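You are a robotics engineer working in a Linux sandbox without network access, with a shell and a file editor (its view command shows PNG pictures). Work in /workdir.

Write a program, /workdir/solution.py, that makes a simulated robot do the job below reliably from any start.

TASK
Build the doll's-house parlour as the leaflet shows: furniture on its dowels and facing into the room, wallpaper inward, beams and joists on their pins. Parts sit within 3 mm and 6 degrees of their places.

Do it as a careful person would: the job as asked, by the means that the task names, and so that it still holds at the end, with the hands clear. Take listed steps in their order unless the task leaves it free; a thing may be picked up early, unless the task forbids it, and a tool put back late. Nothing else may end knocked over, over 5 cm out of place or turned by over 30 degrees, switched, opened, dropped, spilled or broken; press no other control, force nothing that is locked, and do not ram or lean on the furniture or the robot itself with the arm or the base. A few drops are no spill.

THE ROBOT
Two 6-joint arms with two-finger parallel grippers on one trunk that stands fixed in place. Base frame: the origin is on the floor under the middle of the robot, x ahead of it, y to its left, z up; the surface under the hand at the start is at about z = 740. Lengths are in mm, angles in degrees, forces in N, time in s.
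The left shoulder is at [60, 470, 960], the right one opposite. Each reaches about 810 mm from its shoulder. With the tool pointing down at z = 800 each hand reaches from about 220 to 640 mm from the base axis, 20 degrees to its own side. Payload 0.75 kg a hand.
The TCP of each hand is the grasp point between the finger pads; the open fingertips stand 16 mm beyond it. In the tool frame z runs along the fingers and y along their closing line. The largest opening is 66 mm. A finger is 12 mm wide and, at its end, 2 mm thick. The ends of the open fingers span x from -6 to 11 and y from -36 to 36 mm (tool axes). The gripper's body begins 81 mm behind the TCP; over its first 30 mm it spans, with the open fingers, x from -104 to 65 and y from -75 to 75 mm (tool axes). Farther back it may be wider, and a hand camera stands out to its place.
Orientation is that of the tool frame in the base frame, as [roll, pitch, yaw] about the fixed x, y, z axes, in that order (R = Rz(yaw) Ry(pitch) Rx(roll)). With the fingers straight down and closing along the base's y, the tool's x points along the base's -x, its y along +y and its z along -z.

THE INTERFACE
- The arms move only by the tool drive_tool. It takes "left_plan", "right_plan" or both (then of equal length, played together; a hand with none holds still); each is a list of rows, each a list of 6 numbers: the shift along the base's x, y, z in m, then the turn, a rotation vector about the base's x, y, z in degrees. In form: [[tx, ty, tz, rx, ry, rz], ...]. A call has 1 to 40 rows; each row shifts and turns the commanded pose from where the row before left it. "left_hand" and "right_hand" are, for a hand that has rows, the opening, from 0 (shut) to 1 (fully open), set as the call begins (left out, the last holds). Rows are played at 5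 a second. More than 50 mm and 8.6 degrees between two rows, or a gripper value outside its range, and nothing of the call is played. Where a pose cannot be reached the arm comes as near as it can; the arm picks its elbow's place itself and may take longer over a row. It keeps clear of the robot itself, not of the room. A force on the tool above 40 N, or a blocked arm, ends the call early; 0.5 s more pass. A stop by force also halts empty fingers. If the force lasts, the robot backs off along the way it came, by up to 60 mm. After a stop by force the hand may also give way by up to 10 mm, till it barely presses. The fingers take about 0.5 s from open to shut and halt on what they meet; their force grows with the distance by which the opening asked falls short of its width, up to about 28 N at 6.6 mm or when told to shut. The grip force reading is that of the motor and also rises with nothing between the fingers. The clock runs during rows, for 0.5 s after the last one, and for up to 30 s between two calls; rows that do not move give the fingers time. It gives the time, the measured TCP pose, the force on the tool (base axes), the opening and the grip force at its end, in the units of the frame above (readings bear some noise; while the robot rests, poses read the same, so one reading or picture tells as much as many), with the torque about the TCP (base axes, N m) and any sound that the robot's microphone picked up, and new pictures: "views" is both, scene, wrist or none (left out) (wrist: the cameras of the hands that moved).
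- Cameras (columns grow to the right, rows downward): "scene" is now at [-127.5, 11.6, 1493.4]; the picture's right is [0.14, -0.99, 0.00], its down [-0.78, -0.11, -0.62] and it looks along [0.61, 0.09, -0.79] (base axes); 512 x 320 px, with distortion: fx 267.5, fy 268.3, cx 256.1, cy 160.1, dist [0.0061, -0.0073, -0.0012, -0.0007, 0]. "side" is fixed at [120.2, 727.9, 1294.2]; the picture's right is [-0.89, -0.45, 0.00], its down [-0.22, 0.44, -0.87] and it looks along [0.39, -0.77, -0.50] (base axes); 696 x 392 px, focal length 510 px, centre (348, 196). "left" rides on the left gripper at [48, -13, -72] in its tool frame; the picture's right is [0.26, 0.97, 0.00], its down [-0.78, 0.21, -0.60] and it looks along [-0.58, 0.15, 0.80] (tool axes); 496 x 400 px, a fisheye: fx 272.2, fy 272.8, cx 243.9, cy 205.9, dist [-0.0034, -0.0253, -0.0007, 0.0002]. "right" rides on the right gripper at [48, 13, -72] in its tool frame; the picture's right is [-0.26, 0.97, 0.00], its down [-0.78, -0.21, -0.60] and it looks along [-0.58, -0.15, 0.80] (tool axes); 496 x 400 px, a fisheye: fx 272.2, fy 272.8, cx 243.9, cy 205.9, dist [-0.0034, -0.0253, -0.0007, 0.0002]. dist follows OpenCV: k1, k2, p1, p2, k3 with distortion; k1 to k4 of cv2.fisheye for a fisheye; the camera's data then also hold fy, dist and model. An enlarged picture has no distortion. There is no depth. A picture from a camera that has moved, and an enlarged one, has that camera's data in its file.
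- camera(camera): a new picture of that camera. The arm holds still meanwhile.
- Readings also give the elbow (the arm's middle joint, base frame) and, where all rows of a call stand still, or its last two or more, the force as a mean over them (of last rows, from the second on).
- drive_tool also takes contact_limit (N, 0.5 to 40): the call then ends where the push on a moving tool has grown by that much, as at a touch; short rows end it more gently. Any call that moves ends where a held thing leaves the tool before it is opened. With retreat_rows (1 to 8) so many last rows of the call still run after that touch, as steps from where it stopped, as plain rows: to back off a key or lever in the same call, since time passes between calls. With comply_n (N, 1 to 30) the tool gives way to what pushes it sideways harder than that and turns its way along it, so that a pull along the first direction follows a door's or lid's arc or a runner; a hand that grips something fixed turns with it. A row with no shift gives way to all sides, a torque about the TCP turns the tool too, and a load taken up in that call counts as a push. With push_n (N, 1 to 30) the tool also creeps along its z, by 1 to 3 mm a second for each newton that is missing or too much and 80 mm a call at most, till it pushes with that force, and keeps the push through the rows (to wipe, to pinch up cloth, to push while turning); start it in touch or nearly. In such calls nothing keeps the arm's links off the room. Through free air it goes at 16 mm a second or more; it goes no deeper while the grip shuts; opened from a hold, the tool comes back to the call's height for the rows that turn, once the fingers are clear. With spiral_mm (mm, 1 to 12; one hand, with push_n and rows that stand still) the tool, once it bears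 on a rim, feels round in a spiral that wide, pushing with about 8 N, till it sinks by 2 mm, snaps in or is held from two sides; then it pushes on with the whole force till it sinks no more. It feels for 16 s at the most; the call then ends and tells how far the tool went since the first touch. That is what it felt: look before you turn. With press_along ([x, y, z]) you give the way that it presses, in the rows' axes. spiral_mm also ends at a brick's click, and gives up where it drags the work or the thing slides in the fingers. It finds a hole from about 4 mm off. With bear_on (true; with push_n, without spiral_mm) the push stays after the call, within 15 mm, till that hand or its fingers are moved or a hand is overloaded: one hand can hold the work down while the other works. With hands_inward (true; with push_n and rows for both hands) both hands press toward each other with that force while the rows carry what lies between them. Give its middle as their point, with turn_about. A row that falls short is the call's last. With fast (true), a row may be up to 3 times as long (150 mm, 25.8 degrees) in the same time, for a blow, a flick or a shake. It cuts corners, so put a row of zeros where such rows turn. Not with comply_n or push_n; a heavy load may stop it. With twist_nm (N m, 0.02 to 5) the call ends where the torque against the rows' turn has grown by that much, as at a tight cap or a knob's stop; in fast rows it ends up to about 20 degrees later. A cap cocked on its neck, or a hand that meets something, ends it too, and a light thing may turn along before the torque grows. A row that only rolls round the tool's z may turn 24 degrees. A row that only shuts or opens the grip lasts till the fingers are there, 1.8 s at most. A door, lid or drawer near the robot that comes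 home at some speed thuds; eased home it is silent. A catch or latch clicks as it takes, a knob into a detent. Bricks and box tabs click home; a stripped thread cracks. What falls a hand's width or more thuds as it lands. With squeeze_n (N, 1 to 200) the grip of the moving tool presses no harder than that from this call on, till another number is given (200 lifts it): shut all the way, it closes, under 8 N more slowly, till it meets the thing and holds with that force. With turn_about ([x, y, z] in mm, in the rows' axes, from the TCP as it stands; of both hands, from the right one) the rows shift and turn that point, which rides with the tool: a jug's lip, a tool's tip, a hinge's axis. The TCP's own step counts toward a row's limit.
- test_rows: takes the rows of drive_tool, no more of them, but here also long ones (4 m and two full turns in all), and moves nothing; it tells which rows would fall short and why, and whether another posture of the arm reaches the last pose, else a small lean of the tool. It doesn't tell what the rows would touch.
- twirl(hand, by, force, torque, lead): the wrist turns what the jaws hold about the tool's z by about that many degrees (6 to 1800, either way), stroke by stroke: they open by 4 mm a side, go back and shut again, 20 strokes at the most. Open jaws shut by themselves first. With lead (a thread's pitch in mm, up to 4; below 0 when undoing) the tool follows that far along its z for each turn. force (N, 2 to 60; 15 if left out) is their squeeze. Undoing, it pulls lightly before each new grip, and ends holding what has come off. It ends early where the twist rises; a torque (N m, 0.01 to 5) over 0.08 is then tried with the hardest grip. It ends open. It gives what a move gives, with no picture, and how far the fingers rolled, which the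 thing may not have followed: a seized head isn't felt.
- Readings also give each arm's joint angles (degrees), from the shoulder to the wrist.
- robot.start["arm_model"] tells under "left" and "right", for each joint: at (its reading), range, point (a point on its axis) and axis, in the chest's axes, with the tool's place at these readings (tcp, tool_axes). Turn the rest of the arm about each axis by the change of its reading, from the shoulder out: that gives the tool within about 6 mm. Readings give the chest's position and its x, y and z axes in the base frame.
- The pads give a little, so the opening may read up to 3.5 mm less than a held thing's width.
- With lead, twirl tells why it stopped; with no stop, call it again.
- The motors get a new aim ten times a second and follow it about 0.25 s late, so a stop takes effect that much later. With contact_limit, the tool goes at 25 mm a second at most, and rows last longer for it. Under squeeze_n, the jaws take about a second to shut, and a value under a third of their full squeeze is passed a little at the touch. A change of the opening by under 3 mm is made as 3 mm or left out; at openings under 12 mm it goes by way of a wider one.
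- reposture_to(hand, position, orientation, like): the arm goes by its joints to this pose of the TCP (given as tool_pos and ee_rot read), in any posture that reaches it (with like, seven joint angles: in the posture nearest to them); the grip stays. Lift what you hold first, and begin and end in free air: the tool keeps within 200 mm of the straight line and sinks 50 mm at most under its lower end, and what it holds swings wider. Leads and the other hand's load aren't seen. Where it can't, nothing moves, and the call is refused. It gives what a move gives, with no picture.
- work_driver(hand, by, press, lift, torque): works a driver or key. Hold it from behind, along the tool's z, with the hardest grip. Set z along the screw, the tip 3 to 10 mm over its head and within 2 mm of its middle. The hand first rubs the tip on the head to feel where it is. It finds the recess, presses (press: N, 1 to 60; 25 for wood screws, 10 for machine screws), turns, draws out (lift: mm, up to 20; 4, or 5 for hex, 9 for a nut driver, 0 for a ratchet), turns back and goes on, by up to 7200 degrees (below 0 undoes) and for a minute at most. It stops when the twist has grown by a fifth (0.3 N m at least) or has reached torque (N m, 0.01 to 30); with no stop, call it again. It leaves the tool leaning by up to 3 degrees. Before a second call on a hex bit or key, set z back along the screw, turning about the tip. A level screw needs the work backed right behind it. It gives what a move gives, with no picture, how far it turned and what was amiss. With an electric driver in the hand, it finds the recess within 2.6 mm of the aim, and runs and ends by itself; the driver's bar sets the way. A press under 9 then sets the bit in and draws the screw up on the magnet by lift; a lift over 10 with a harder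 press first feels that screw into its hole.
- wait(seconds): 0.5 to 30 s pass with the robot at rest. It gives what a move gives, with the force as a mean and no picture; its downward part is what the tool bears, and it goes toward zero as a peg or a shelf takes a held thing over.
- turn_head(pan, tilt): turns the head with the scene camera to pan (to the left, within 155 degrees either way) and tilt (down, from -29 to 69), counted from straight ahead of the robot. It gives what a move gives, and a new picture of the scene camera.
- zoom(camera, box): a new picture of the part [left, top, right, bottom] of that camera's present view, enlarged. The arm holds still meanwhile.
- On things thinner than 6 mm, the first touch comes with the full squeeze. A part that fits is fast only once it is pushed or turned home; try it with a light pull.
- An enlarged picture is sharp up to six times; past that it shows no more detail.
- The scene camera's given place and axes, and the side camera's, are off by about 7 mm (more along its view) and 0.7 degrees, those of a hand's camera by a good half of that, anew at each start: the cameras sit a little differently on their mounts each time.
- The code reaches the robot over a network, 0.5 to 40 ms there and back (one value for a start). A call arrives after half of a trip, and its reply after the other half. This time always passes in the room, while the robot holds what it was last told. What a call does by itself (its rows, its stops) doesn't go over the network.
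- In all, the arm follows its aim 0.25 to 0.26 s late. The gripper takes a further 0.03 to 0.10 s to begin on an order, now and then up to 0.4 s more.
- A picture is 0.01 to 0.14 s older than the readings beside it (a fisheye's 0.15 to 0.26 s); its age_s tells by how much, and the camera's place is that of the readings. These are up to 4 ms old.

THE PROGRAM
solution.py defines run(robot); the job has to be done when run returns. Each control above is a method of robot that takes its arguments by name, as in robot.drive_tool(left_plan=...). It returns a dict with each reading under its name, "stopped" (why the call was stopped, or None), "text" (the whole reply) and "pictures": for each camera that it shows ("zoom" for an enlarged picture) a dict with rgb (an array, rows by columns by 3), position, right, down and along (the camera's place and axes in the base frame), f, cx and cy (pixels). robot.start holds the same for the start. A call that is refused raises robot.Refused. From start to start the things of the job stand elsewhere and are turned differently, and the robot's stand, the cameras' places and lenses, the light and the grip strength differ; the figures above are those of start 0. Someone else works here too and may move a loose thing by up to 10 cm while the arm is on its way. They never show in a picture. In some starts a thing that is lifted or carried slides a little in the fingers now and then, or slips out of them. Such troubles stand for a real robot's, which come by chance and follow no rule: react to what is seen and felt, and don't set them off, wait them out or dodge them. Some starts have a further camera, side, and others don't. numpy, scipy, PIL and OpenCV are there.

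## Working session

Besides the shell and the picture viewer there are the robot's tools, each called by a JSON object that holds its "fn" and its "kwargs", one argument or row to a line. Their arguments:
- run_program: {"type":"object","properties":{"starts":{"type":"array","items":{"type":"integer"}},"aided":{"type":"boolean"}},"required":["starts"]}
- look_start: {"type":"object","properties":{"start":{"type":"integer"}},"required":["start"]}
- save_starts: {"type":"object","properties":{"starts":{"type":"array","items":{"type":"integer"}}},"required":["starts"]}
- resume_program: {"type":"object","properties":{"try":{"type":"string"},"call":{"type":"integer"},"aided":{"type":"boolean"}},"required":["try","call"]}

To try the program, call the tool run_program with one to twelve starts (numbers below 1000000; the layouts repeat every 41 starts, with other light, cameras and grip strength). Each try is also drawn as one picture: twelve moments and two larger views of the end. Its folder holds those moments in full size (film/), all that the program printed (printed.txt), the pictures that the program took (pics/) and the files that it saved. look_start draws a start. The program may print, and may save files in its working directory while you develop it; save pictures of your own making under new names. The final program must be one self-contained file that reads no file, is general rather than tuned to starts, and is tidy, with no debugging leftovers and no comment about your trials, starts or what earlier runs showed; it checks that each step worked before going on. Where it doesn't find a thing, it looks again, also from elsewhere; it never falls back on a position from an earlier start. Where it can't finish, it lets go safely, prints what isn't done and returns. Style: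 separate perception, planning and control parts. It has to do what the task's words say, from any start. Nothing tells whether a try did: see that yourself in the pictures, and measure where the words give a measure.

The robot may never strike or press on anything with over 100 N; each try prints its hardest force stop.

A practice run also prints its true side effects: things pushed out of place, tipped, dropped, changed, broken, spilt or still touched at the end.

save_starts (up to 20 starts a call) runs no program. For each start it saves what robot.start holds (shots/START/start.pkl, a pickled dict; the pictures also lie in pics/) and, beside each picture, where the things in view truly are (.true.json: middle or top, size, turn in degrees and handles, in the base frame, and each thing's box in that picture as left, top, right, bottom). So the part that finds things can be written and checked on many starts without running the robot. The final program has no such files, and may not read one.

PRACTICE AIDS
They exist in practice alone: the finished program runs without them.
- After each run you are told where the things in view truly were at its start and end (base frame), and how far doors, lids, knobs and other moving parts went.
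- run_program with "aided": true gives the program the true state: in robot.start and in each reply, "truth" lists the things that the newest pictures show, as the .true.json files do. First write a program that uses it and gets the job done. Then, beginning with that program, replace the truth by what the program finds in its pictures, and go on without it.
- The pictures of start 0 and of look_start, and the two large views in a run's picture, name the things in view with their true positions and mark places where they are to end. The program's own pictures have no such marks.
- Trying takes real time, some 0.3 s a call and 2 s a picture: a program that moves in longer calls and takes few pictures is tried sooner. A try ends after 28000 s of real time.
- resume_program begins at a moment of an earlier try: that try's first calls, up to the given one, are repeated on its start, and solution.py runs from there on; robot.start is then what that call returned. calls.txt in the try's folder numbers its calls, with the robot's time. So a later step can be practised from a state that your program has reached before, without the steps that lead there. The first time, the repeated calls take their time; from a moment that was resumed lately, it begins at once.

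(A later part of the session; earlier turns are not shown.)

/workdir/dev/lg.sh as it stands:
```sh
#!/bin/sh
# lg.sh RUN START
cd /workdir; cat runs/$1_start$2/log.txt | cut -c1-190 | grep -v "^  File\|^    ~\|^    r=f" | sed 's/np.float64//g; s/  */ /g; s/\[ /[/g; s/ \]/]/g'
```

```bash
cd /workdir; dev/lg.sh 027 49 | grep -v "^ rec\|look\|glide\|open" | awk '/PART post/{f=1} f' | cut -c1-170 | head -190
```

```text
PART post c215 cpu 122 wall 496
 plan post 0.3 ['l w18 at[0 0 48] tilt20 az91'] 1.6s
 plan post 0.7 ['l w18 at[0 0 85] tilt10 az-86'] 1.3s
 plan post 0.7 ['l w18 at[0 0 85] tilt10 az-91'] 1.0s
 plan post 0.3 ['l w18 at[0 0 48] tilt20 az-91'] 1.0s
 travel l err [0.63 0.37 -2.09 0.04 0.05 0.08] q [52. 24. 102. -10. 70. 149.] t 431 c220
 measure#133 post d [-0.81 0.69 -0.29 -1.22 -0.16 2.35] ('sh 0.44', [134, 32]) [0.21 0.28 0.33 0.23 0.16 0.72] at [-145.61 194.74 13.71] lean 1.1 yaw -86.4
 locate post free 0.93 2 d [-0.81 0.69 -0.29 -1.22 -0.16 2.35]
 measure#134 post d [-0.02 -0.95 0.02 1.41 0.76 1.71] ('sh 0.61', [271]) [0.21 0.42 0.32 0.22 0.16 0.25] at [-145.63 193.79 13.72] lean 0.5 yaw -84.7
 measure#135 post d [0.12 0.02 0.05 0.71 0.22 -1.23] ('sh 0.62', [288]) [0.2 0.38 0.23 0.21 0.15 0.23] at [-145.51 193.82 13.78] lean 1.2 yaw -85.9
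 measure#136 post d [-0.14 0.1 0.06 0.38 0.15 0.33] ('sh 0.55', [201]) [0.2 0.39 0.23 0.23 0.16 0.25] at [-145.65 193.92 13.84] lean 1.6 yaw -85.6
 closed left 17.5 17.3 c226
 measure#137 post d [-0.14 -0.12 0.68 -1.41 0.03 0.31] ('sh 0.62', [172, 23]) [0.2 0.34 0.29 0.27 0.16 0.36] at [-145.36 192.59 43.67] lean 0.8 yaw -85.8
 measure#138 post d [-0.67 6.17 0.18 4.97 0.25 0.53] ('sh 0.56', [209, 25]) [0.19 0.31 0.27 0.22 0.15 0.27] at [-145.44 192.39 43.7] lean 1.3 yaw -85.5
 measure#139 post d [-0.36 -1.71 1.16 -0.69 0.2 1.49] ('sh 0.52', [162, 22]) [0.21 0.32 0.31 0.25 0.15 0.43] at [-145.78 193.19 38.56] lean 1.4 yaw -84.6
 measure#140 post d [-0.85 6.16 -2.33 6.38 0.61 1.76] ('sh 0.52', [153, 26]) [0.2 0.31 0.32 0.24 0.15 0.45] at [-145.61 192.39 31.18] lean 0.7 yaw -84.2
 locate post held 0.71 2 d [-0.14 -0.12 0.68 -1.41 0.03 0.31]
 plan post -0.8 ['l w18 at[-1 0 46] tilt21 az95'] 0.5s
 fit post [65. 100. 18.] c228
 travel l err [-0.65 2.94 -2.18 -0. 0.26 -0.19] q [30. 46. 63. 23. 61. -69.] t 454 c230
 measure#141 post d [-0.33 0.4 -0.07 1.82 0.36 -1.14] ('sh 0.52', [196, 55]) [0.21 0.24 0.25 0.17 0.14 0.25] at [63.56 103.07 39.33] lean 1.9 yaw 88.6
 measure#142 post d [-0.25 6.69 4.54 9.6 0.21 -1.2] ('sh 0.50', [195, 39]) [0.2 0.25 0.26 0.19 0.14 0.25] at [63.59 102.94 39.26] lean 1.7 yaw 88.7
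 measure#143 post d [-0.41 -6.04 -0.66 -6.21 0.56 -1.33] ('sh 0.51', [197, 48]) [0.21 0.24 0.25 0.17 0.14 0.25] at [63.54 103.03 39.32] lean 1.9 yaw 88.4
 locate post held 1.06 2 d [-0.33 0.4 -0.07 1.82 0.36 -1.14]
 travel r err [-0.18 0.71 2.36 -0.27 -0.03 0.01] q [69. 62. 47. -62. 55. 38.] t 459 c232
 measure#144 post d [0.05 -0.14 0.02 -0.26 -0.01 0.74] ('sh 0.48', [196, 47, 59]) [0.19 0.21 0.21 0.15 0.14 0.25] at [63.87 102.55 40.01] lean 1.5 yaw 89.4
 measure#145 post d [0.1 5.87 -0.57 6.32 -0.24 0.92] ('sh 0.50', [177, 27, 57]) [0.19 0.23 0.21 0.19 0.14 0.27] at [63.87 102.12 39.7] lean 0.3 yaw 89.6
 measure#146 post d [0.48 4.72 -1.33 4.01 -0.57 2.56] ('sh 0.42', [149, 17, 43]) [0.2 0.23 0.26 0.22 0.14 0.4] at [64.25 100.97 28.93] lean 2.3 yaw 91.2
 locate post held 1.50 3 d [0.05 -0.14 0.02 -0.26 -0.01 0.74]
 measure#147 post d [0.13 0.63 -0. 0.84 0.29 2.3] ('sh 0.51', [168, 32, 49]) [0.19 0.2 0.2 0.16 0.14 0.47] at [64.84 101.75 31.76] lean 1.0 yaw 92.3
 locate post held 1.09 3 d [0.13 0.63 -0. 0.84 0.29 2.3]
 CIRCLE (0.8, 3) from [1.24 -0.48 0.94] to [-1.1 1.53 -5.29]
 ENGAGE post True [-1.1 1.53 3.71 0.33 0.3 0.2] e0 s0 l0 c243
 measure#148 post d [0.03 0.54 -0.08 1.22 0.26 1.67] ('sh 0.53', [153, 36, 48]) [0.19 0.19 0.2 0.16 0.14 0.5] at [64.43 101.03 17.88] lean 1.3 yaw 91.7
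 locate post held 0.80 3 d [0.03 0.54 -0.08 1.22 0.26 1.67]
 LOWER post True [-0.57 1.03 -0.12 1.17 0.51 1.74] c246
 measure#149 post d [-0.53 0.49 -0.91 0.19 0.04 -1.16] ('sh 0.56', [183, 100, 95]) [0.2 0.18 0.25 0.14 0.14 0.38] at [64.47 100.49 17.09] lean 0.2 yaw 88.8
 locate post free 2.32 3 d [-0.53 0.49 -0.91 0.19 0.04 -1.16]
 FITTED post [-0.53 0.49 -0.91] lean 0.2 t 483 c251
PART post c251 cpu 139 wall 579
 plan post 4.0 ['l w18 at[0 0 92] tilt30 az-179', 'r w18 at[0 0 48] tilt70 az0'] 1.2s
 plan post 4.0 ['l w18 at[0 0 92] tilt30 az178', 'r w18 at[0 0 48] tilt70 az0'] 1.3s
 plan post 4.0 ['l w18 at[0 0 92] tilt80 az-91', 'r w18 at[0 0 48] tilt70 az90'] 1.2s
 score post [-145. 298. 69.] wrist 0.14
 travel l err [0.77 -0.25 -0.39 0.09 -0.34 -0.] q [-30. 32. 131. 61. 87. 13.] t 501 c256
 measure#150 post d [0.15 -0.05 -0.12 -0.01 0.29 -1.73] ('sh 0.56', [166, 127]) [0.22 0.29 0.34 0.2 0.17 0.4] at [-144.6 350.18 13.84] lean 0.2 yaw -93.0
 locate post free 1.56 2 d [0.15 -0.05 -0.12 -0.01 0.29 -1.73]
 measure#151 post d [0.59 -1.87 0.04 0.06 -0.23 1.11] ('sh 0.44', [115]) [0.58 0.83 0.36 0.29 0.24 0.56] at [-144.02 348.3 13.88] lean 0.2 yaw -91.9
 measure#152 post d [0.56 -1.9 0.05 -0.01 0.01 1.12] ('sh 0.41', [117]) [0.27 0.49 0.26 0.25 0.21 0.46] at [-143.46 346.41 13.93] lean 0.2 yaw -90.8
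 measure#153 post d [-0.62 -1.43 0.07 0.1 0.1 0.51] ('sh 0.57', [156]) [0.25 0.46 0.26 0.21 0.2 0.38] at [-144.07 344.98 14.] lean 0.3 yaw -90.3
 closed left 17.5 17.4 c262
 measure#154 post d [1.21 -1.34 -0.31 0.6 -0.76 1.78] ('sh 0.42', [126, 40]) [0.24 0.3 0.41 0.2 0.17 0.44] at [-144.14 346.75 41.16] lean 1.3 yaw -89.1
 measure#155 post d [2.63 -6.53 0.45 -4.78 -1.82 1.71] ('sh 0.43', [115, 61]) [0.24 0.29 0.41 0.18 0.17 0.41] at [-142.5 354.46 42.73] lean 4.1 yaw -89.1
 locate post held 0.80 2 d [2.85 6.38 1.26 3.22 -1.83 1.79]
 SLIDE post tool axes [0.89 0.07 -1.33 2.11 -3.24 1.41] down [-0.98 -0.01 0.18] c264
 plan post 3.5 ['l w18 at[0 0 92] tilt79 az-91', 'r w18 at[0 0 48] tilt70 az90'] 0.6s
 travel l err [-2.19 -1.89 1.93 -0.09 -0.28 -0.54] q [50. 41. 96. 114. 49. 81.] t 524 c266
 travel r err [1.28 -0.98 3.94 0.23 -0.3 -0.22] q [30. 40. 123. 109. 82. -126.] t 530 c267
 measure#156 post d [-4.91 -10.11 -3.78 -3.73 0.88 1.66] ('sh 0.51', [92, 123, 48]) [0.21 0.29 0.25 0.29 0.14 0.35] at [-199.8 -90.2 51.78] lean 38.0 yaw -91.0
 measure#157 post d [-4.58 2.57 -2.05 2.54 1.19 -3.27] ('sh 0.51', [97, 122, 55]) [0.21 0.29 0.25 0.29 0.14 0.35] at [-199.77 -90.19 51.86] lean 37.9 yaw -90.9
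 measure#158 post d [-4.04 -4.52 -2.24 -3.91 0.92 1.35] ('sh 0.51', [94, 122, 50]) [0.21 0.29 0.24 0.29 0.14 0.35] at [-199.76 -90.31 51.66] lean 38.0 yaw -91.3
 measure#159 post d [3.1 1.64 -0.97 1.91 -1.66 -3.63] ('sh 0.36', [54, 113, 40]) [0.21 0.28 0.27 0.26 0.14 0.31] at [-192.08 -91.12 42.93] lean 35.0 yaw -90.9
 locate post held 1.34 3 d [-4.91 -10.11 -3.78 -3.73 0.88 1.66]
 SLIDE post tool axes [-3.63 0.65 5.13 -1.26 3.91 -0.77] down [-0.74 -0.61 0.28] c269
 measure#160 post d [-2.82 0.82 3.4 -0.06 1.13 -0.1] ('sh 0.59', [94]) [0.31 0.76 0.31 0.57 0.19 0.57] at [-202.11 -89.56 55.48] lean 39.0 yaw -91.2
 measure#161 post d [0.24 0.02 0.19 -0.35 0.1 -0.22] ('sh 0.64', [124]) [0.29 0.62 0.29 0.44 0.18 0.44] at [-201.74 -89.63 55.77] lean 39.1 yaw -91.4
 measure#162 post d [0.01 0.16 -0.22 -0.02 0.01 -0.01] ('sh 0.59', [117]) [0.3 0.61 0.29 0.48 0.18 0.44] at [-201.53 -89.52 55.83] lean 39.0 yaw -91.4
 closed right 17.5 17.3 c274
 measure#163 post d [0.11 -0.11 -0.52 0.06 -0.23 -0.27] ('sh 0.53', [138, 127, 49]) [0.19 0.28 0.21 0.26 0.13 0.29] at [-200.92 -89.6 55.55] lean 38.8 yaw -91.4
 measure#164 post d [0.82 -0.19 0.63 2.43 1.13 -2.91] ('sh 0.39', [131, 66, 47]) [0.19 0.29 0.21 0.23 0.13 0.23] at [-201.27 -90.38 55.25] lean 39.1 yaw -89.2
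 locate post held 1.54 3 d [0.11 -0.11 -0.52 0.06 -0.23 -0.27]
 plan post -1.4 ['r w18 at[1 0 47] tilt82 az101'] 0.3s
 fit post [65. -100. 18.] c279
 travel r err [-1.52 0.49 2. -0.02 -0.29 0.26] q [22. 52. 75. 87. 62. -121.] t 550 c280
 measure#165 post d [0.14 0.21 0.12 -0.01 -0.17 -0.55] ('sh 0.62', [241, 86]) [0.21 0.28 0.24 0.17 0.13 0.39] at [63.95 -100.03 43.2] lean 0.4 yaw -90.3
 measure#166 post d [0.22 -0.12 1.59 -0.05 -0.15 -0.51] ('sh 0.56', [215, 70]) [0.21 0.27 0.24 0.18 0.14 0.41] at [64.03 -100.36 34.68] lean 0.4 yaw -90.3
 locate post held 1.58 2 d [0.14 0.21 0.12 -0.01 -0.17 -0.55]
 travel l err [4.55 1.73 0.67 -0.19 -0.08 0.36] q [58. 43. 72. -37. 31. 63.] t 560 c282
 measure#167 post d [0.05 -0.16 0.37 0.02 0.01 -0.17] ('sh 0.52', [201, 55, 145]) [0.21 0.22 0.19 0.13 0.13 0.34] at [65.41 -100.02 44.73] lean 0.6 yaw -90.4
 measure#168 post d [0.22 -0.18 0.08 0.09 -0.02 -0.74] ('sh 0.46', [208, 39, 107]) [0.2 0.22 0.2 0.14 0.13 0.36] at [65.58 -100.04 34.43] lean 0.6 yaw -90.9
 locate post held 2.39 3 d [0.05 -0.16 0.37 0.02 0.01 -0.17]
 measure#169 post d [-0.22 -0.05 -0.11 -0.06 0.06 0.09] ('sh 0.54', [200, 60, 156]) [0.19 0.21 0.18 0.13 0.13 0.35] at [66.26 -102.5 31.57] lean 0.2 yaw -90.0
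 locate post held 2.34 3 d [-0.22 -0.05 -0.11 -0.06 0.06 0.09]
 ENGAGE post True [0.17 -0.03 6.88 0.19 -0. 0.09] e0 s0 l0 c290
 measure#170 post d [-0.02 -0.33 -0.45 0.01 0.07 -0.21] ('sh 0.56', [192, 57, 146]) [0.18 0.21 0.22 0.13 0.12 0.36] at [65.57 -99.61 17.54] lean 0.2 yaw -90.3
 locate post held 2.10 3 d [-0.02 -0.33 -0.45 0.01 0.07 -0.21]
 LOWER post True [0.57 0.39 -0.46 0.02 0.21 -0.3] c293
 measure#171 post d [0.54 0.33 -0.88 -0.07 0.07 -0.51] ('sh 0.50', [130, 185, 71]) [0.21 0.21 0.22 0.14 0.13 0.4] at [65.54 -99.67 17.12] lean 0.1 yaw -90.5
 locate post free 3.08 3 d [0.54 0.33 -0.88 -0.07 0.07 -0.51]
 FITTED post [0.54 0.33 -0.88] lean 0.1 t 576 c298
PART post c298 cpu 158 wall 679
 score window wall [26. 272. 54.] head 0.00
 plan post 0.1 ['l w18 at[0 0 48] tilt20 az90'] 1.6s
 plan post 0.1 ['l w18 at[0 0 48] tilt30 az-91'] 1.4s
 plan post 0.1 ['l w18 at[0 0 48] tilt20 az-91'] 1.5s
 plan post 0.1 ['l w18 at[0 0 48] tilt30 az91'] 1.4s
 travel l err [-0.7 2.68 -0.75 0.03 0.25 0.21] q [14. 0. 137. 32. 41. -100.] t 593 c303
 measure#172 post d [-0.57 -0.29 0.35 -0.15 0.41 0.45] ('sh 0.53', [172, 103]) [0.16 0.22 0.26 0.16 0.13 0.31] at [-145.22 298.01 14.23] lean 0.2 yaw -91.2
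 locate post free 1.48 2 d [-0.57 -0.29 0.35 -0.15 0.41 0.45]
 measure#173 post d [-0.07 -0.11 -0.08 0.23 0.12 -0.51] ('sh 0.58', [215]) [0.2 0.43 0.31 0.2 0.16 0.29] at [-145.29 297.9 14.15] lean 0.4 yaw -91.8
 measure#174 post d [-0.1 0.06 -0. 0.43 0.16 0.28] ('sh 0.64', [201]) [0.19 0.39 0.23 0.19 0.15 0.45] at [-145.4 297.96 14.15] lean 0.8 yaw -91.5
 closed left 17.5 17.3 c308
 measure#175 post d [0.68 -0.06 0.22 0.56 -0.69 -1.38] ('sh 0.56', [227, 56]) [0.18 0.25 0.27 0.16 0.14 0.23] at [-148.21 299.82 43.88] lean 1.4 yaw -92.6
 measure#176 post d [0.53 -6.81 -0.49 -7.31 -0.4 -1.38] ('sh 0.56', [229, 54]) [0.18 0.25 0.27 0.16 0.14 0.23] at [-148.2 299.85 43.94] lean 1.6 yaw -92.7
 measure#177 post d [0.71 0.05 -0.6 0.54 -0.75 -1.37] ('sh 0.45', [180, 48]) [0.17 0.24 0.29 0.18 0.14 0.25] at [-148.18 299.94 33.06] lean 1.4 yaw -92.6
 measure#178 post d [0.52 -6.06 0.12 -6.96 -0.46 1.57] ('sh 0.45', [140, 51]) [0.17 0.24 0.3 0.18 0.14 0.35] at [-148.21 300.6 34.55] lean 1.9 yaw -89.8
 locate post held 1.15 2 d [0.68 -0.06 0.22 0.56 -0.69 -1.38]
 plan post -1.4 ['l w18 at[1 0 49] tilt20 az-93'] 1.0s
 fit post [-65. 100. 18.] c310
 travel l err [0.41 -2.41 0.75 0.22 -0.06 0.15] q [39. 26. 98. 26. 44. -64.] t 610 c311
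 measure#179 post d [-0.36 -0.06 0.13 -0.11 0.14 -0.26] ('sh 0.58', [207, 44]) [0.2 0.26 0.26 0.17 0.14 0.23] at [-65.42 97.12 43.08] lean 0.3 yaw -90.4
 measure#180 post d [-0.25 0.4 1.39 0.17 0.13 -0.03] ('sh 0.49', [167, 40]) [0.2 0.27 0.3 0.24 0.14 0.25] at [-65.31 97.58 34.34] lean 0.5 yaw -90.2
 measure#181 post d [-0.1 -4.68 2.72 -8.24 -0.04 -0.3] ('sh 0.54', [194, 39]) [0.2 0.27 0.27 0.21 0.14 0.24] at [-65.34 97.12 40.69] lean 0.2 yaw -90.6
 measure#182 post d [-0.48 6.72 -0.11 7.87 0.31 -0.44] ('sh 0.58', [206, 41]) [0.21 0.27 0.27 0.18 0.14 0.23] at [-65.39 97.12 43.16] lean 0.3 yaw -90.5
 locate post held 0.90 2 d [-0.36 -0.06 0.13 -0.11 0.14 -0.26]
 travel r err [-2.79 1.47 -2.06 -0.16 0.27 -0.] q [50. 39. 106. 141. 40. -49.] t 618 c313
 measure#183 post d [0.13 -0.07 -0.07 -0.64 -0.12 0.58] ('sh 0.56', [211, 41, 67]) [0.16 0.23 0.18 0.2 0.12 0.24] at [-65.25 96.93 43.3] lean 0.5 yaw -89.9
 measure#184 post d [0.24 2.23 3.19 -0.64 -0.14 0.6] ('sh 0.49', [190, 41, 60]) [0.16 0.23 0.21 0.2 0.12 0.24] at [-65.18 97.1 40.95] lean 0.5 yaw -89.9
 measure#185 post d [0.36 -6.56 2.18 -8.6 -0.35 0.63] ('sh 0.49', [192, 42, 60]) [0.16 0.23 0.21 0.19 0.12 0.24] at [-65.13 97.17 41.17] lean 0.4 yaw -90.0
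 measure#186 post d [-0.01 6.66 -0.38 7.28 0.07 0.52] ('sh 0.56', [213, 42, 68]) [0.16 0.23 0.18 0.19 0.12 0.24] at [-65.24 96.9 43.31] lean 0.5 yaw -89.9
 locate post held 1.25 3 d [0.13 -0.07 -0.07 -0.64 -0.12 0.58]
 measure#187 post d [-0.07 -0.14 0.08 0.1 0.03 -0.07] ('sh 0.54', [208, 42, 64]) [0.16 0.2 0.18 0.16 0.12 0.23] at [-65.59 98.65 35.91] lean 0.4 yaw -90.2
 locate post held 1.24 3 d [-0.07 -0.14 0.08 0.1 0.03 -0.07]
 CIRCLE (0.8, 3) from [1.27 -1.88 2.76] to [0.44 -1.73 2.6]
 CIRCLE (3, 5.5) from [0.44 -1.73 2.6] to [-1.62 -0.25 1.93]
 ENGAGE post False [-1.62 -0.25 10.93 -0.46 -0.25 -0.05] e0 s0 l0 c323
 measure#188 post d [-1.19 1. 0.71 1.19 1.42 -0.27] ('sh 0.54', [224, 38, 83]) [0.16 0.19 0.17 0.16 0.11 0.23] at [-69.41 102.79 33.06] lean 2.1 yaw -90.4
 locate post held 1.28 3 d [-1.19 1. 0.71 1.19 1.42 -0.27]
 CIRCLE (0.8, 3) from [-0.18 -0.53 0.8] to [-2.21 1.91 -4.96]
 ENGAGE post True [-2.21 1.91 4.04 0.5 0.28 -0.13] e0 s0 l0 c331
 measure#189 post d [0.02 0.72 0.54 1.25 0.3 -0.35] ('sh 0.56', [233, 42, 70]) [0.15 0.18 0.16 0.15 0.11 0.23] at [-66.05 99.89 18.62] lean 1.1 yaw -90.2
 locate post held 1.19 3 d [0.02 0.72 0.54 1.25 0.3 -0.35]
 LOWER post True [-1.05 -0.11 0.62 1.11 0.25 -0.2] c334
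 measure#190 post d [-1.09 0.2 0.31 0.73 0.21 0.79] ('sh 0.51', [184, 138, 99]) [0.15 0.17 0.18 0.14 0.11 0.26] at [-66.09 100.2 18.31] lean 0.8 yaw -89.2
 locate post free 2.34 3 d [-1.09 0.2 0.31 0.73 0.21 0.79]
 FITTED post [-1.09 0.2 0.31] lean 0.8 t 657 c339
PART post c339 cpu 179 wall 784
 score joist [-36. -275. 12.] head 0.00
 score joist [6. -276. 12.] head 0.00
 score beam [54. -275. 17.] head 0.14
 score long wall [97. 272. 54.] head 0.06
 plan post 0.1 ['l w18 at[0 0 48] tilt30 az-88'] 1.3s
 travel l err [-3.58 0.94 -1.71 -0.14 0.25 0.1] q [18. 3. 139. 52. 37. -111.] t 667 c344
 measure#191 post d [-0.45 -0.22 0.21 -0.39 0.49 -1.35] ('sh 0.54', [200, 108]) [0.16 0.23 0.24 0.16 0.14 0.27] at [-145.07 245.99 14.2] lean 0.2 yaw -90.0
 locate post free 1.91 2 d [-0.45 -0.22 0.21 -0.39 0.49 -1.35]
 measure#192 post d [-0.09 -0.13 -0.05 0.86 0.32 -1.6] ('sh 0.56', [214]) [0.2 0.56 0.29 0.28 0.16 0.26] at [-145.16 245.86 14.15] lean 0.8 yaw -91.6
 measure#193 post d [-0.03 -0.07 -0.04 -0.42 -0.13 -0.14] ('sh 0.69', [219]) [0.18 0.49 0.22 0.27 0.15 0.26] at [-145.19 245.79 14.11] lean 0.4 yaw -91.7
 closed left 17.5 17.4 c349
 measure#194 post d [-1. 0.2 1.02 1.71 1.54 -0.82] ('sh 0.53', [205, 58]) [0.17 0.26 0.24 0.17 0.13 0.26] at [-145.45 248.96 44.58] lean 3.0 yaw -92.4
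 measure#195 post d [-0.79 6.78 5.2 9.62 1.27 -1.09] ('sh 0.52', [201, 57]) [0.16 0.25 0.24 0.18 0.13 0.26] at [-145.42 248.9 44.] lean 2.9 yaw -92.5
 measure#196 post d [-1.5 -5.85 0.32 -5.99 1.9 -0.27] ('sh 0.41', [168, 47]) [0.16 0.25 0.27 0.19 0.14 0.3] at [-145.77 249.52 34.57] lean 3.3 yaw -92.1
 measure#197 post d [-1.19 -6.4 0.3 -6.33 1.79 -0.67] ('sh 0.52', [200, 55]) [0.17 0.26 0.23 0.18 0.13 0.26] at [-145.46 248.97 44.55] lean 2.9 yaw -92.4
 locate post held 1.07 2 d [-1. 0.2 1.02 1.71 1.54 -0.82]
 plan post -1.4 ['l w18 at[0 0 47] tilt29 az-92'] 0.8s
 fit post [-65. -100. 18.] c351
 travel l err [2.72 -1.07 -2.96 0.28 -0.24 0.38] q [53. 50. 58. 25. 46. -48.] t 689 c353
 measure#198 post d [0.34 -1.05 -1.88 -1.62 -0.43 -0.92] ('sh 0.43', [187, 41]) [0.18 0.29 0.25 0.18 0.13 0.23] at [-61.3 -103.77 39.7] lean 1.8 yaw -90.5
 measure#199 post d [0.71 -3.14 5.38 -3.43 -0.71 -1.08] ('sh 0.40', [172, 38]) [0.18 0.28 0.26 0.17 0.13 0.23] at [-60.92 -105.85 36.96] lean 3.6 yaw -90.7
 measure#200 post d [0.14 -5.62 0.2 -5.33 0.32 0.28] ('sh 0.41', [183, 32]) [0.18 0.29 0.24 0.19 0.14 0.27] at [-61.65 -101.84 42.22] lean 2.7 yaw -89.1
 measure#201 post d [0.15 7.96 1.69 5.28 -0.48 -0.62] ('sh 0.44', [180, 45]) [0.18 0.28 0.26 0.17 0.13 0.22] at [-61.13 -104.36 38.61] lean 2.8 yaw -90.5
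 locate post held 1.10 2 d [0.34 -1.05 -1.88 -1.62 -0.43 -0.92]
 travel l err [0.81 0.5 1.73 -0.43 -0.17 -0.18] q [53. 49. 58. 23. 48. -46.] t 692 c355
 measure#202 post d [-0.28 0.41 0.46 0.7 0.14 0.15] ('sh 0.47', [204, 41]) [0.18 0.29 0.24 0.18 0.14 0.23] at [-65.19 -98.78 43.18] lean 0.5 yaw -90.1
 measure#203 post d [0.01 -0.8 0.82 -0.5 -0.18 -0.05] ('sh 0.41', [169, 43]) [0.17 0.28 0.27 0.18 0.14 0.24] at [-64.9 -99.99 33.54] lean 0.8 yaw -90.3
 measure#204 post d [-0.19 -5.96 0.77 -7.16 -0. 0.08] ('sh 0.48', [204, 45]) [0.17 0.29 0.24 0.18 0.13 0.23] at [-65.28 -98.4 43.97] lean 0.6 yaw -90.0
 measure#205 post d [-0.27 8.45 -1.38 7.5 0.05 -0.05] ('sh 0.43', [176, 50]) [0.17 0.28 0.26 0.17 0.13 0.24] at [-64.83 -100.48 36.61] lean 0.8 yaw -90.5
 locate post held 1.13 2 d [-0.28 0.41 0.46 0.7 0.14 0.15]
 travel r err [1.83 -1. 0.94 -0.06 -0.09 -0.52] q [22. 28. 134. 121. 60. -56.] t 698 c357
 measure#206 post d [0.39 0.09 0.85 -0.81 -0.22 0.56] ('sh 0.45', [178, 48, 78]) [0.14 0.22 0.17 0.15 0.11 0.24] at [-64.89 -98.38 43.61] lean 0.4 yaw -89.6
 measure#207 post d [0.48 -0.17 2.99 -0.48 -0.35 0.01] ('sh 0.38', [157, 47, 68]) [0.14 0.21 0.2 0.16 0.11 0.25] at [-64.79 -98.63 35.75] lean 0.2 yaw -90.1
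 measure#208 post d [0.22 6.37 2.42 7.03 -0.04 0.52] ('sh 0.37', [151, 42, 69]) [0.14 0.21 0.2 0.16 0.11 0.25] at [-64.89 -98.78 35.59] lean 0.5 yaw -89.8
 measure#209 post d [0.59 -6.53 0.33 -8.34 -0.51 0.29] ('sh 0.45', [183, 48, 80]) [0.14 0.22 0.17 0.15 0.11 0.23] at [-64.86 -98.31 43.63] lean 0.2 yaw -89.6
 locate post held 1.32 3 d [0.39 0.09 0.85 -0.81 -0.22 0.56]
 measure#210 post d [0.33 -1.02 0.21 -0.33 -0.15 -0.31] ('sh 0.45', [187, 46, 94]) [0.13 0.21 0.16 0.15 0.11 0.23] at [-66.46 -100.79 36.55] lean 0.3 yaw -90.6
 locate post held 1.36 3 d [0.33 -1.02 0.21 -0.33 -0.15 -0.31]
 ENGAGE post True [-1.09 1.33 5.96 0.13 0.08 -0.] e0 s0 l0 c365
 measure#211 post d [0.25 -0.14 -0.15 -0.6 -0.77 -0.46] ('sh 0.42', [157, 40, 73]) [0.12 0.2 0.16 0.16 0.11 0.25] at [-65.33 -99.86 19.61] lean 1.2 yaw -90.7
 locate post held 1.18 3 d [0.25 -0.14 -0.15 -0.6 -0.77 -0.46]
 LOWER post True [-0.33 0.14 1.61 -0.82 -0.83 -0.64] c368
 measure#212 post d [-0.14 0.09 0.45 0.35 0.25 2.06] ('sh 0.45', [147, 119, 97]) [0.13 0.18 0.18 0.14 0.11 0.26] at [-65.14 -99.91 18.45] lean 0.4 yaw -87.9
 locate post free 2.07 3 d [-0.14 0.09 0.45 0.35 0.25 2.06]
 FITTED post [-0.14 0.09 0.45] lean 0.4 t 715 c373
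PART long wall c373 cpu 193 wall 856
 score joist [6. -276. 12.] head 0.05
 score long wall [97. 272. 54.] head 0.00
 plan long wall 2.5 ['l w4 at[-13 0 99] tilt50 az-91'] 2.5s
 travel l err [-1.22 -4.19 1.48 -0.32 0.04 -0.24] q [-3. 40. 80. 56. 73. 65.] t 731 c378
 measure#213 long wall d [-1.37 -0.12 0.27 -0.53 0.81 -0.2] ('sh 0.80', [305, 313]) [0.25 0.28 0.35 0.19 0.17 0.12] at [94.78 271.84 0.31] lean 2.2 yaw -90.1
 locate long wall free 2.11 2 d [-1.37 -0.12 0.27 -0.53 0.81 -0.2]
 measure#214 long wall d [-0.43 -0.18 -0.14 -0.33 0.22 0.08] ('sh 0.69', [329]) [0.24 0.66 0.37 0.34 0.18 0.15] at [94.36 271.66 0.17] lean 2.5 yaw -90.0
```

```bash
cd /workdir; dev/lg.sh 027 49 | grep -v "^ rec\|look\|measure\|open\|^ score" | awk '/PART long wall/{f=1} f' | cut -c1-150 | head -170; ls runs/027_start49 runs/027_start49/film
```

```text
PART long wall c373 cpu 193 wall 856
 plan long wall 2.5 ['l w4 at[-13 0 99] tilt50 az-91'] 2.5s
 travel l err [-1.22 -4.19 1.48 -0.32 0.04 -0.24] q [-3. 40. 80. 56. 73. 65.] t 731 c378
 locate long wall free 2.11 2 d [-1.37 -0.12 0.27 -0.53 0.81 -0.2]
 glide l by [2.1 -11.7 -13.8] err [-0.59 0.24 -0.46 -0.02 0.43 0.15] F [-1.7 -0.1 -0.3] op 18.2
 glide l by [0.2 -10.8 -8.6] err [-0.15 -0.75 0.55 0.1 -0. 0.17] F [2.7 0.3 0.2] op 18.2
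 closed left 4.0 3.1 c383
 glide l by [0.1 3.1 30.5] err [-0.33 -1.58 -2.67 -0.06 0.19 -0.13] F [-0.5 -0.9 -0.4] op 3.1
 locate long wall held 2.19 2 d [1.02 0.83 0.29 0.62 -0.54 0.05]
 plan long wall 0.5 ['l w4 at[-12 0 99] tilt51 az-92'] 1.5s
 fit long wall [65. 0. 18.] c385
 travel l err [1.15 0.8 -4.49 0.33 0.2 0.01] q [29. 41. 55. 51. 63. 105.] t 749 c387
 locate long wall held 2.04 2 d [-0.08 -0.52 -1.24 -0.06 -0.16 -0.07]
 travel l err [0.81 0.16 -2.88 0.19 0.26 0.04] q [29. 41. 55. 51. 63. 106.] t 752 c389
 locate long wall held 2.07 2 d [-0.51 0.03 0.55 0.09 0.23 0.04]
 travel r err [-0.85 0.31 0.83 -0.13 -0.05 -0.07] q [68. 39. 96. -109. 62. -118.] t 765 c392
 locate long wall held 3.58 3 d [-0.16 -0.04 0.96 -0.08 0.03 0.11]
 glide l by [-0.7 -0. -7.3] err [2.27 -0.89 2.5 -0.36 -0.61 0.15] F [2.3 -1.1 1.1] op 3.1
 locate long wall held 3.70 3 d [-0.08 -0.18 0.17 -0.04 0.02 -0.]
 glide l by [-2.3 0.8 -3.] err [0.56 -0.04 1.97 -0.09 -0.26 -0.3] F [-1.2 -0.4 -0.3] op 3.1
 glide l by [-0.6 0. -2.] err [1.38 0.34 0.65 0.01 -0.24 0.05] F [0.1 0.3 -1.2] op 3.1
 glide l by [-1.4 -0.3 -0.6] err [0.69 0.28 -1.08 -0.11 -0.19 -0.04] F [3.3 -1.7 0.4] op 3.1
 glide l by [-0.7 -0.3 -4.9] err [-1.25 -0.69 -7.78 0.62 0.45 -0.41] F [-0.3 -0.7 -1.3] op 3.1
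 ENGAGE long wall True [-2.18 0.42 100.02 0.62 0.45 -0.41] e0 s0 l0 c402
 glide l by [1.2 0.7 -18.2] err [0.07 -1.8 1.39 -0.28 -0.21 0.02] F [-0.3 0.6 -0.8] op 3.1
 glide l by [-0.1 1.8 -17.9] err [2.46 -3.2 12.22 -1.01 -1.17 0.12] F [1.2 -1.8 7.1] op 3.1
 CIRCLE (0.8, 3) from [4.55 -4.98 2.] to [-3.87 -0.22 -1.66]
 glide l by [3.2 1. -18.2] err [-1.16 -2.77 4.26 -0.2 -0.09 -0.24] F [0.6 -1.5 0.] op 3.1
 glide l by [1.2 2.8 -17.9] err [-0.05 -3.3 1.5 -0.19 -0.28 -0.23] F [3.6 -2.5 0.2] op 3.1
 glide l by [0. 3.3 -17.9] err [0.85 -4.66 5.48 -0.68 -0.21 -0.22] F [3.3 -2.1 2.8] op 3.1
 glide l by [-0.8 4.7 -17.8] err [2.69 -3.76 16.16 -1.64 -0.44 0.22] F [-0.5 -0.6 6.3] op 3.2
 CIRCLE (0.8, 3) from [3.54 -6.62 2.] to [0.98 4.48 -2.5]
 glide l by [-1.4 -3.6 -18.2] err [5.33 -0.1 11.56 -0.82 -0.37 0.78] F [1.1 -0.7 5.2] op 3.1
 CIRCLE (0.8, 3) from [6.26 -1.54 2.] to [1.43 -0.19 1.3]
 LOWER long wall False [1.43 -0.19 19.46 -0.1 -0.3 -0.22] c412
 glide l by [0. 0. 95.5] err [-1.27 0.59 -0.52 0.12 -0.08 -0.19] F [1.8 -1.2 -0.8] op 3.1
 glide l by [0.3 -0.6 0.6] err [-0.3 1.15 -0.56 0.43 0.18 -0.13] F [-4.1 1.4 -2.1] op 3.1
 locate long wall held 3.09 3 d [0.75 18.94 0.65 10.88 -0.29 -0.14]
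 SLIDE long wall tool axes [0.79 -0.25 -0.79 0.16 -10.88 0.16] down [-0.76 -0.01 0.64] c416
 glide l by [0.7 -1.4 0.2] err [1.06 0.96 1.93 -0.09 -0.25 0.15] F [1.3 -2.1 -0.1] op 3.1
 glide l by [-1.1 -1. -1.9] err [0.14 0.65 -1.17 0.06 0.08 -0.3] F [-3.3 1.3 -1.3] op 3.1
 glide l by [-0.1 -0.7 -4.8] err [1.43 0.71 -6.33 0.62 0.39 0.11] F [0.7 0.5 0.6] op 3.1
 ENGAGE long wall True [0.8 1.77 101.46 0.62 0.39 0.11] e0 s0 l0 c419
 glide l by [-1.4 -0.7 -18.2] err [0.08 0.52 -0.83 0.07 0.18 0.02] F [-0.3 0.7 -1.3] op 3.1
 glide l by [-0.1 -0.5 -18.] err [0.94 0.27 0.43 0.03 -0.11 -0.1] F [1.9 -0.8 -1.1] op 3.1
 glide l by [-0.9 -0.3 -18.] err [1.7 -0.39 0.62 -0.05 -0.05 0.04] F [2.3 -1.8 -1.2] op 3.1
 glide l by [-1.7 0.4 -18.] err [1.48 0.35 -0.26 0.26 -0.01 0.07] F [0.1 -0.4 -1.3] op 3.1
 glide l by [-1.5 -0.3 -18.1] err [1.38 0.29 -0.95 0.25 0.03 0.02] F [-2.4 1.4 -1.3] op 3.1
 glide l by [-1.4 -0.3 -10.4] err [2.23 0.81 1.68 -0.23 0.01 0.23] F [-0.4 -0.1 2.6] op 3.1
 locate long wall held 1.65 3 d [0.05 -0.7 0.16 -0.02 0.07 -0.2]
 LOWER long wall True [0.62 -0.56 -0.11 -0.07 0.18 -0.34] c427
 glide l by [0.6 31.6 21.2] err [0.49 -0.19 0.55 -0.01 -0.26 -0.2] F [-0.3 0.5 -0.7] op 11.0
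 locate long wall free 2.20 3 d [0.24 -0.3 -0.05 -0.08 -0.14 -0.2]
 FITTED long wall [0.24 -0.3 -0.05] lean 0.2 t 835 c432
PART window wall c432 cpu 209 wall 1026
 plan window wall 2.3 ['l w4 at[-36 0 90] tilt10 az106'] 2.3s
 travel l err [-0.02 -0.16 -1.34 -0.1 0.28 0.12] q [22. 30. 84. -5. 73. -65.] t 852 c438
 locate window wall free 2.71 2 d [0.77 0.34 0.5 -0.06 0.52 -0.06]
 glide l by [0.6 4. -17.7] err [-1.96 -0.2 -0.19 0.27 0.22 -0.03] F [-2.1 0.7 -1.3] op 18.1
 glide l by [0.9 2.7 -13.5] err [0.72 0.32 -0.88 -0.1 -0.2 -0.04] F [2.5 -0.3 -0.7] op 18.1
 closed left 4.0 3.0 c443
 glide l by [0.3 -0.7 31.9] err [-2.5 1.23 -0.76 0.18 0.41 0.11] F [-1.2 0.3 -1.1] op 3.0
 locate window wall held 2.36 2 d [0.55 0.65 -0.54 0.11 -0.13 0.17]
 plan window wall 0.2 ['l w4 at[-36 0 90] tilt11 az111'] 1.3s
 fit window wall [0. 100. 18.] c445
 travel l err [1.01 -1.39 -1.83 0.03 0.2 0.19] q [40. 38. 47. 10. 101. 41.] t 870 c447
 locate window wall held 0.98 2 d [1.04 -0.66 -2.12 -0.52 -0.04 -0.27]
 travel r err [-0.86 -2.16 0.06 -0.33 0.17 -0.05] q [31. 33. 78. 64. 56. -145.] t 879 c449
 locate window wall held 2.30 3 d [-0.31 -0.26 1.66 0.04 -0.02 -0.32]
 glide l by [-3.5 1.9 -6.] err [2.29 -0.15 -2.94 -0.11 0.02 0.19] F [3.6 -2.7 1.4] op 3.0
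 locate window wall held 2.30 3 d [0.21 0.34 -0.23 -0.01 0.01 0.48]
 glide l by [-2.6 -0.2 2.1] err [-0.46 0.02 -1.01 0.1 -0.08 -0.08] F [0.1 -0.7 -0.6] op 3.0
 glide l by [0.5 -0. -5.] err [-0.97 -0.27 -1.73 0.03 0.22 -0.01] F [-1.5 -0.6 -0.6] op 3.0
 CIRCLE (0.8, 3) from [-1.35 -0.24 -1.86] to [-1.79 2.32 -5.11]
 ENGAGE window wall True [-1.79 2.32 102.89 0.57 0.43 0.1] e0 s0 l0 c458
 glide l by [1.1 -1.3 -18.2] err [0.62 -0.51 -0.12 -0.2 -0.23 -0.12] F [1.6 -1.3 -0.9] op 3.0
 glide l by [-0.6 0.5 -17.9] err [-1.05 0.75 0.06 0.04 0.07 -0.1] F [0.4 -0.8 -0.9] op 3.0
 glide l by [1.1 -0.8 -18.] err [-1.22 0.94 1.25 -0.06 -0.02 -0.04] F [-1.2 0.9 -0.6] op 3.0
 glide l by [1.2 -0.9 -18.] err [0.52 0.25 1. 0.02 -0.06 -0.06] F [1.6 -1. -0.6] op 3.0
 glide l by [-0.5 -0.2 -18.] err [-0.87 0.05 0.44 -0.02 0.1 -0.09] F [-0.4 -0.3 0.1] op 3.0
 glide l by [0.9 -0.1 -15.7] err [-0.49 0.29 -0.66 -0.06 0.09 -0.18] F [-0.5 0. 1.3] op 3.0
 locate window wall held 0.64 3 d [-0.61 0.04 0.18 0.07 0.22 0.14]
 LOWER window wall True [-1.35 -0.07 -0.46 0.03 0.35 -0.09] c466
 glide l by [6.3 -0.2 39.4] err [-2.77 0.42 -1.53 0.19 0.02 -0.] F [1.6 -1.6 0.2] op 11.0
 locate window wall free 1.20 3 d [-1.28 -0.35 -0.39 -0.25 0.18 -0.44]
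 FITTED window wall [-1.28 -0.35 -0.39] lean 0.3 t 910 c471
PART door wall c471 cpu 222 wall 1127
 plan door wall 4.8 ['l w4 at[-40 0 76] tilt60 az-90', 'r w4 at[0 0 99] tilt30 az-0'] 3.0s
 travel l err [-0.95 -1.12 2.03 0.03 -0.14 -0.05] q [-13. 28. 119. 67. 71. 31.] t 921 c476
 locate door wall free 2.52 2 d [1.7 0.7 0.33 0.33 -1.79 0.48]
 glide l by [-0.1 -16.9 -11.1] err [1.63 0.99 -0.43 0.17 0.44 -0.06] F [0.3 -0.6 -0.4] op 18.0
 glide l by [-1.2 -13.4 -6.3] err [1.07 -1.02 1.38 0.07 -0.03 0.05] F [-1.1 0.3 -0.4] op 18.0
 closed left 4.0 3.0 c481
 glide l by [-0.1 3.5 30.] err [0.76 -1. -0.8 0.02 0.13 0.02] F [-0.1 0.4 -1.5] op 3.0
 locate door wall held 2.54 2 d [0.02 0.41 -0.21 0.2 0.04 -0.03]
 plan door wall 4.2 ['l w4 at[-39 0 77] tilt60 az-88', 'r w4 at[0 0 99] tilt30 az-0'] 1.7s
 travel l err [1.41 -2.67 3.73 -0.37 0.2 -0.01] q [29. 23. 105. 60. 72. 66.] t 938 c484
 travel r err [1.99 1.62 -1.21 0.1 -0.25 -0.1] q [63. 25. 82. 10. 38. 1.] t 942 c485
 locate door wall held 2.62 3 d [0.29 -0.38 -0.46 -0.14 -0.07 0.13]
 glide r by [-1.5 9.9 -14.1] err [-2.03 -1.1 -0.97 -0.36 0.07 0.] F [-1. -2.7 -1.3] op 18.0
 glide r by [5.9 9.5 -11.7] err [-3.02 0.5 0.33 -0.23 0.09 0.4] F [-2. -2. -1.9] op 18.0
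 glide r by [2.7 -1. -0.1] err [2.19 1.28 5.23 0.58 -0.39 -0.2] F [1.3 1.3 0.5] op 18.0
 glide r by [-1.8 -1. -4.8] err [-0.29 1.82 2.92 0.37 -0.34 0.11] F [0.3 2.2 -0.6] op 18.0
 closed right 4.0 3.0 c493
 glide l by [21.4 29.3 26.5] err [0.67 -0.96 -1.04 -0.12 0.04 0.34] F [-0.2 -0.7 -0.1] op 14.0
 locate door wall held 2.77 3 d [-0.25 -0.79 0.49 -0.16 -0.31 0.19]
 plan door wall -0.5 ['r w4 at[-2 0 101] tilt38 az73'] 1.5s
 fit door wall [0. -100. 18.] c498
 travel r err [1.47 1.68 -0.29 0.11 -0.29 0.28] q [51. 29. 66. -24. 69. 59.] t 967 c500
 locate door wall held 1.24 2 d [-1.26 0.17 -0.5 0.74 1.2 -0.02]
 travel l err [0.54 1.14 -1.33 0.01 -0.02 0.28] q [23. 54. 44. 72. 87. 8.] t 972 c502
 locate door wall held 3.04 3 d [1.15 -0.23 1.2 0.02 -0.96 0.04]
 glide r by [-1.9 0.1 -7.8] err [-0.39 -0.22 -0.53 0.03 0.06 -0.19] F [-1.1 -1.8 -0.3] op 3.0
 locate door wall held 2.96 3 d [-0.21 -0.01 0.1 -0.05 0.08 0.1]
 glide r by [0.2 -0.3 -6.6] err [-0.88 -0.04 -6.85 -0.39 0.5 -0.04] F [1.7 1.4 -1.1] op 3.0
 ENGAGE door wall True [-1.82 -0.76 101.17 -0.39 0.5 -0.04] e0 s0 l0 c509
 glide r by [0.9 0. -18.] err [1.05 1.02 2.6 0.31 -0.04 0.12] F [1.8 2.6 0.9] op 3.0
 glide r by [-1. -1. -18.] err [-0.3 -0.1 2.05 0.13 0.02 -0.13] F [-1.8 -2.1 -1.2] op 3.0
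 glide r by [0.3 0.1 -18.] err [0.07 0.69 0.11 0.23 -0.11 -0.04] F [1. 1.2 -0.2] op 3.0
 glide r by [-0.1 -0.7 -18.] err [0.67 0.69 0.57 0.17 -0.14 -0.08] F [1.4 1. 0.1] op 3.0
 glide r by [-0.7 -0.7 -18.] err [0.48 1.13 2.57 0.28 -0.05 0.04] F [-1.1 0.4 0.] op 3.0
 glide r by [-0.5 -1.1 -18.] err [0.82 0.62 1.23 0.04 -0.07 -0.06] F [-1.1 -1.7 -0.3] op 3.0
 glide r by [-0.8 -0.6 -2.3] err [-0.11 -0.12 0.25 0.04 -0.13 -0.14] F [0.1 -1.5 0.] op 3.0
 locate door wall held 1.74 3 d [2.79 0.28 -1.55 0.11 -0.98 0.14]
 glide r by [-1.2 0.9 0.] err [1.81 -0.4 1.04 0.05 -0.16 0.15] F [0.4 -2. -0.8] op 3.0
 glide r by [-1.8 0.4 -1.] err [1.81 -0.3 1.05 0.13 -0.15 0.03] F [0.5 0.7 -0.3] op 3.0
 LOWER door wall True [2.1 -0.05 -0.3 0.13 -0.15 0.03] c520
 glide r by [-17.9 0.4 35.2] err [0.48 2.34 0.95 0.24 -0.04 0.43] F [1.9 2.8 -0.8] op 11.0
 locate door wall free 2.37 3 d [3.01 -0.84 -2.52 -0.03 -1.02 0.45]
PRINT Trying again: the door wall does not sit right
RECOVER c525
 plan door wall 1.5 ['r w4 at[0 0 99] tilt31 az0'] 1.8s
 travel r err [3.28 -0.41 -4.44 -0.08 0.22 -0.25] q [53. 32. 81. -30. 54. 70.] t 1023 c534
 locate door wall free 1.11 2 d [2.75 0.01 -0.18 -0.09 -1.6 -0.1]
 glide r by [6.2 1.2 -13.5] err [2.71 -1.41 -2.75 0.02 -0.06 -0.26] F [1.4 1.7 0.2] op 18.0
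 glide r by [5.6 1.8 -8.8] err [0.59 -0.61 -2.16 -0.29 0.18 0.02] F [-0.6 -0.3 -0.6] op 18.0
 glide r by [-1.2 0.6 2.] err [0.65 0.69 2.35 0.25 -0.34 0.36] F [0.3 0.4 -0.4] op 18.0
 glide r by [-1. -0.3 -1.9] err [0.14 -1.28 -1.55 -0.22 0.22 -0.3] F [-0.5 0.3 0.8] op 18.0
 closed right 4.0 3.8 c541
 glide r by [-2.1 0. 31.4] err [0.78 -0.14 -1.25 0.1 -0.02 -0.29] F [-0.2 0.7 -1.6] op 3.8
 locate door wall held 0.84 2 d [-1.7 1.48 1.22 1.21 0.74 0.65]
 plan door wall -0.8 ['r w4 at[-1 -1 96] tilt31 az-1'] 1.5s
 fit door wall [0. -100. 18.] c543
 travel r err [0.32 0.23 0.09 0.19 -0.19 -0.2] q [52. 29. 65. -26. 70. 60.] t 1044 c544
 locate door wall held 1.17 2 d [-2.42 -0.5 0.58 -0.27 0.82 -0.02]
 travel l err [-4.04 -3.01 -0.24 -0.01 0.1 -0.46] q [29. 29. 77. 62. 64. -32.] t 1048 c546
 locate door wall held 2.41 3 d [0.98 -0.31 0.88 -0.04 -0.5 -0.11]
 glide r by [0.7 -0.1 -9.5] err [-0.44 1.51 0.47 0.19 -0.08 -0.01] F [2.7 2.9 0.] op 3.8
 locate door wall held 2.39 3 d [0.49 -0.05 -0.09 -0.12 -0.2 0.19]
 glide r by [0.4 -1.6 -1.2] err [-1.05 1.38 0.97 0.06 -0.01 0.12] F [-0.1 0.4 -0.2] op 3.8
 glide r by [1. -1.4 -1.] err [-1.87 0.48 -2.54 -0.14 0.24 0.22] F [-0.7 -0.9 -1.7] op 3.8
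 glide r by [1.9 -0.5 2.5] err [-1.33 0.18 -0.62 -0.16 0.13 0.08] F [-0.1 -1.2 -0.3] op 3.8
 glide r by [1.3 -0.2 -5.4] err [-1.16 -0.45 -1.78 -0.4 0.36 -0.04] F [-1.9 -3.9 -1.7] op 3.8
 CIRCLE (0.8, 3) from [-1.81 -1.16 -1.77] to [0.1 0.68 -4.62]
 ENGAGE door wall True [0.1 0.68 103.38 -0.27 0.42 -0.01] e0 s0 l0 c557
 glide r by [-0.8 -1.2 -18.] err [0.17 0.25 1.22 0.18 0.1 -0.23] F [2.6 3.6 -0.3] op 3.8
 glide r by [-0.2 -0.3 -18.] err [0.1 -0.01 0.81 -0.02 -0.04 0.19] F [1.8 0.9 0.] op 3.8
 glide r by [-0.1 0. -18.] err [-0.13 -0.78 1.7 0.01 -0.06 0.18] F [-1.2 -1.2 -0.3] op 3.8
 glide r by [0.1 0.8 -18.] err [0.23 -0.07 0.26 -0.08 0.11 -0.13] F [-0.4 0.3 -0.5] op 3.8
 glide r by [-0.2 0.1 -18.] err [0.04 0.48 0.42 0.26 0. 0.14] F [0.7 3.7 -0.6] op 3.8
 glide r by [-0. -0.5 -17.8] err [-0.31 0.61 -0.1 0.04 -0.02 0.05] F [0.1 -1.1 0.5] op 3.8
 locate door wall held 0.80 3 d [0.23 0.8 -0.6 0.38 -0.2 -0.33]
 LOWER door wall True [0.21 0.89 -0.63 0.4 -0.21 -0.38] c565
 glide r by [-18.5 0.7 34.9] err [1.14 0.33 -1.2 -0.02 0.04 -0.05] F [0.6 0.3 -1.] op 10.9
 locate door wall free 1.51 3 d [0.35 -0.64 -1.71 0.1 -0.31 0.23]
 FITTED door wall [0.35 -0.64 -1.71] lean 0.3 t 1081 c570
PART beam c570 cpu 254 wall 1410
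 plan beam 7.8 ['r w18 at[25 0 8] tilt50 az90'] 3.8s
 plan beam 6.3 ['r w18 at[-3 0 8] tilt20 az86'] 2.5s
 plan beam 8.6 ['r w18 at[25 0 8] tilt40 az88'] 2.0s
runs/027_start49:
calls.txt
film
film.png
learn.pkl
log.txt
ov
pics
printed.txt
rec
solution.py
st

runs/027_start49/film:
00_0s.png
01_57s.png
02_114s.png
03_175s.png
04_251s.png
05_393s.png
06_559s.png
07_854s.png
08_1001s.png
09_1172s.png
10_1449s.png
11_1645s.png
```

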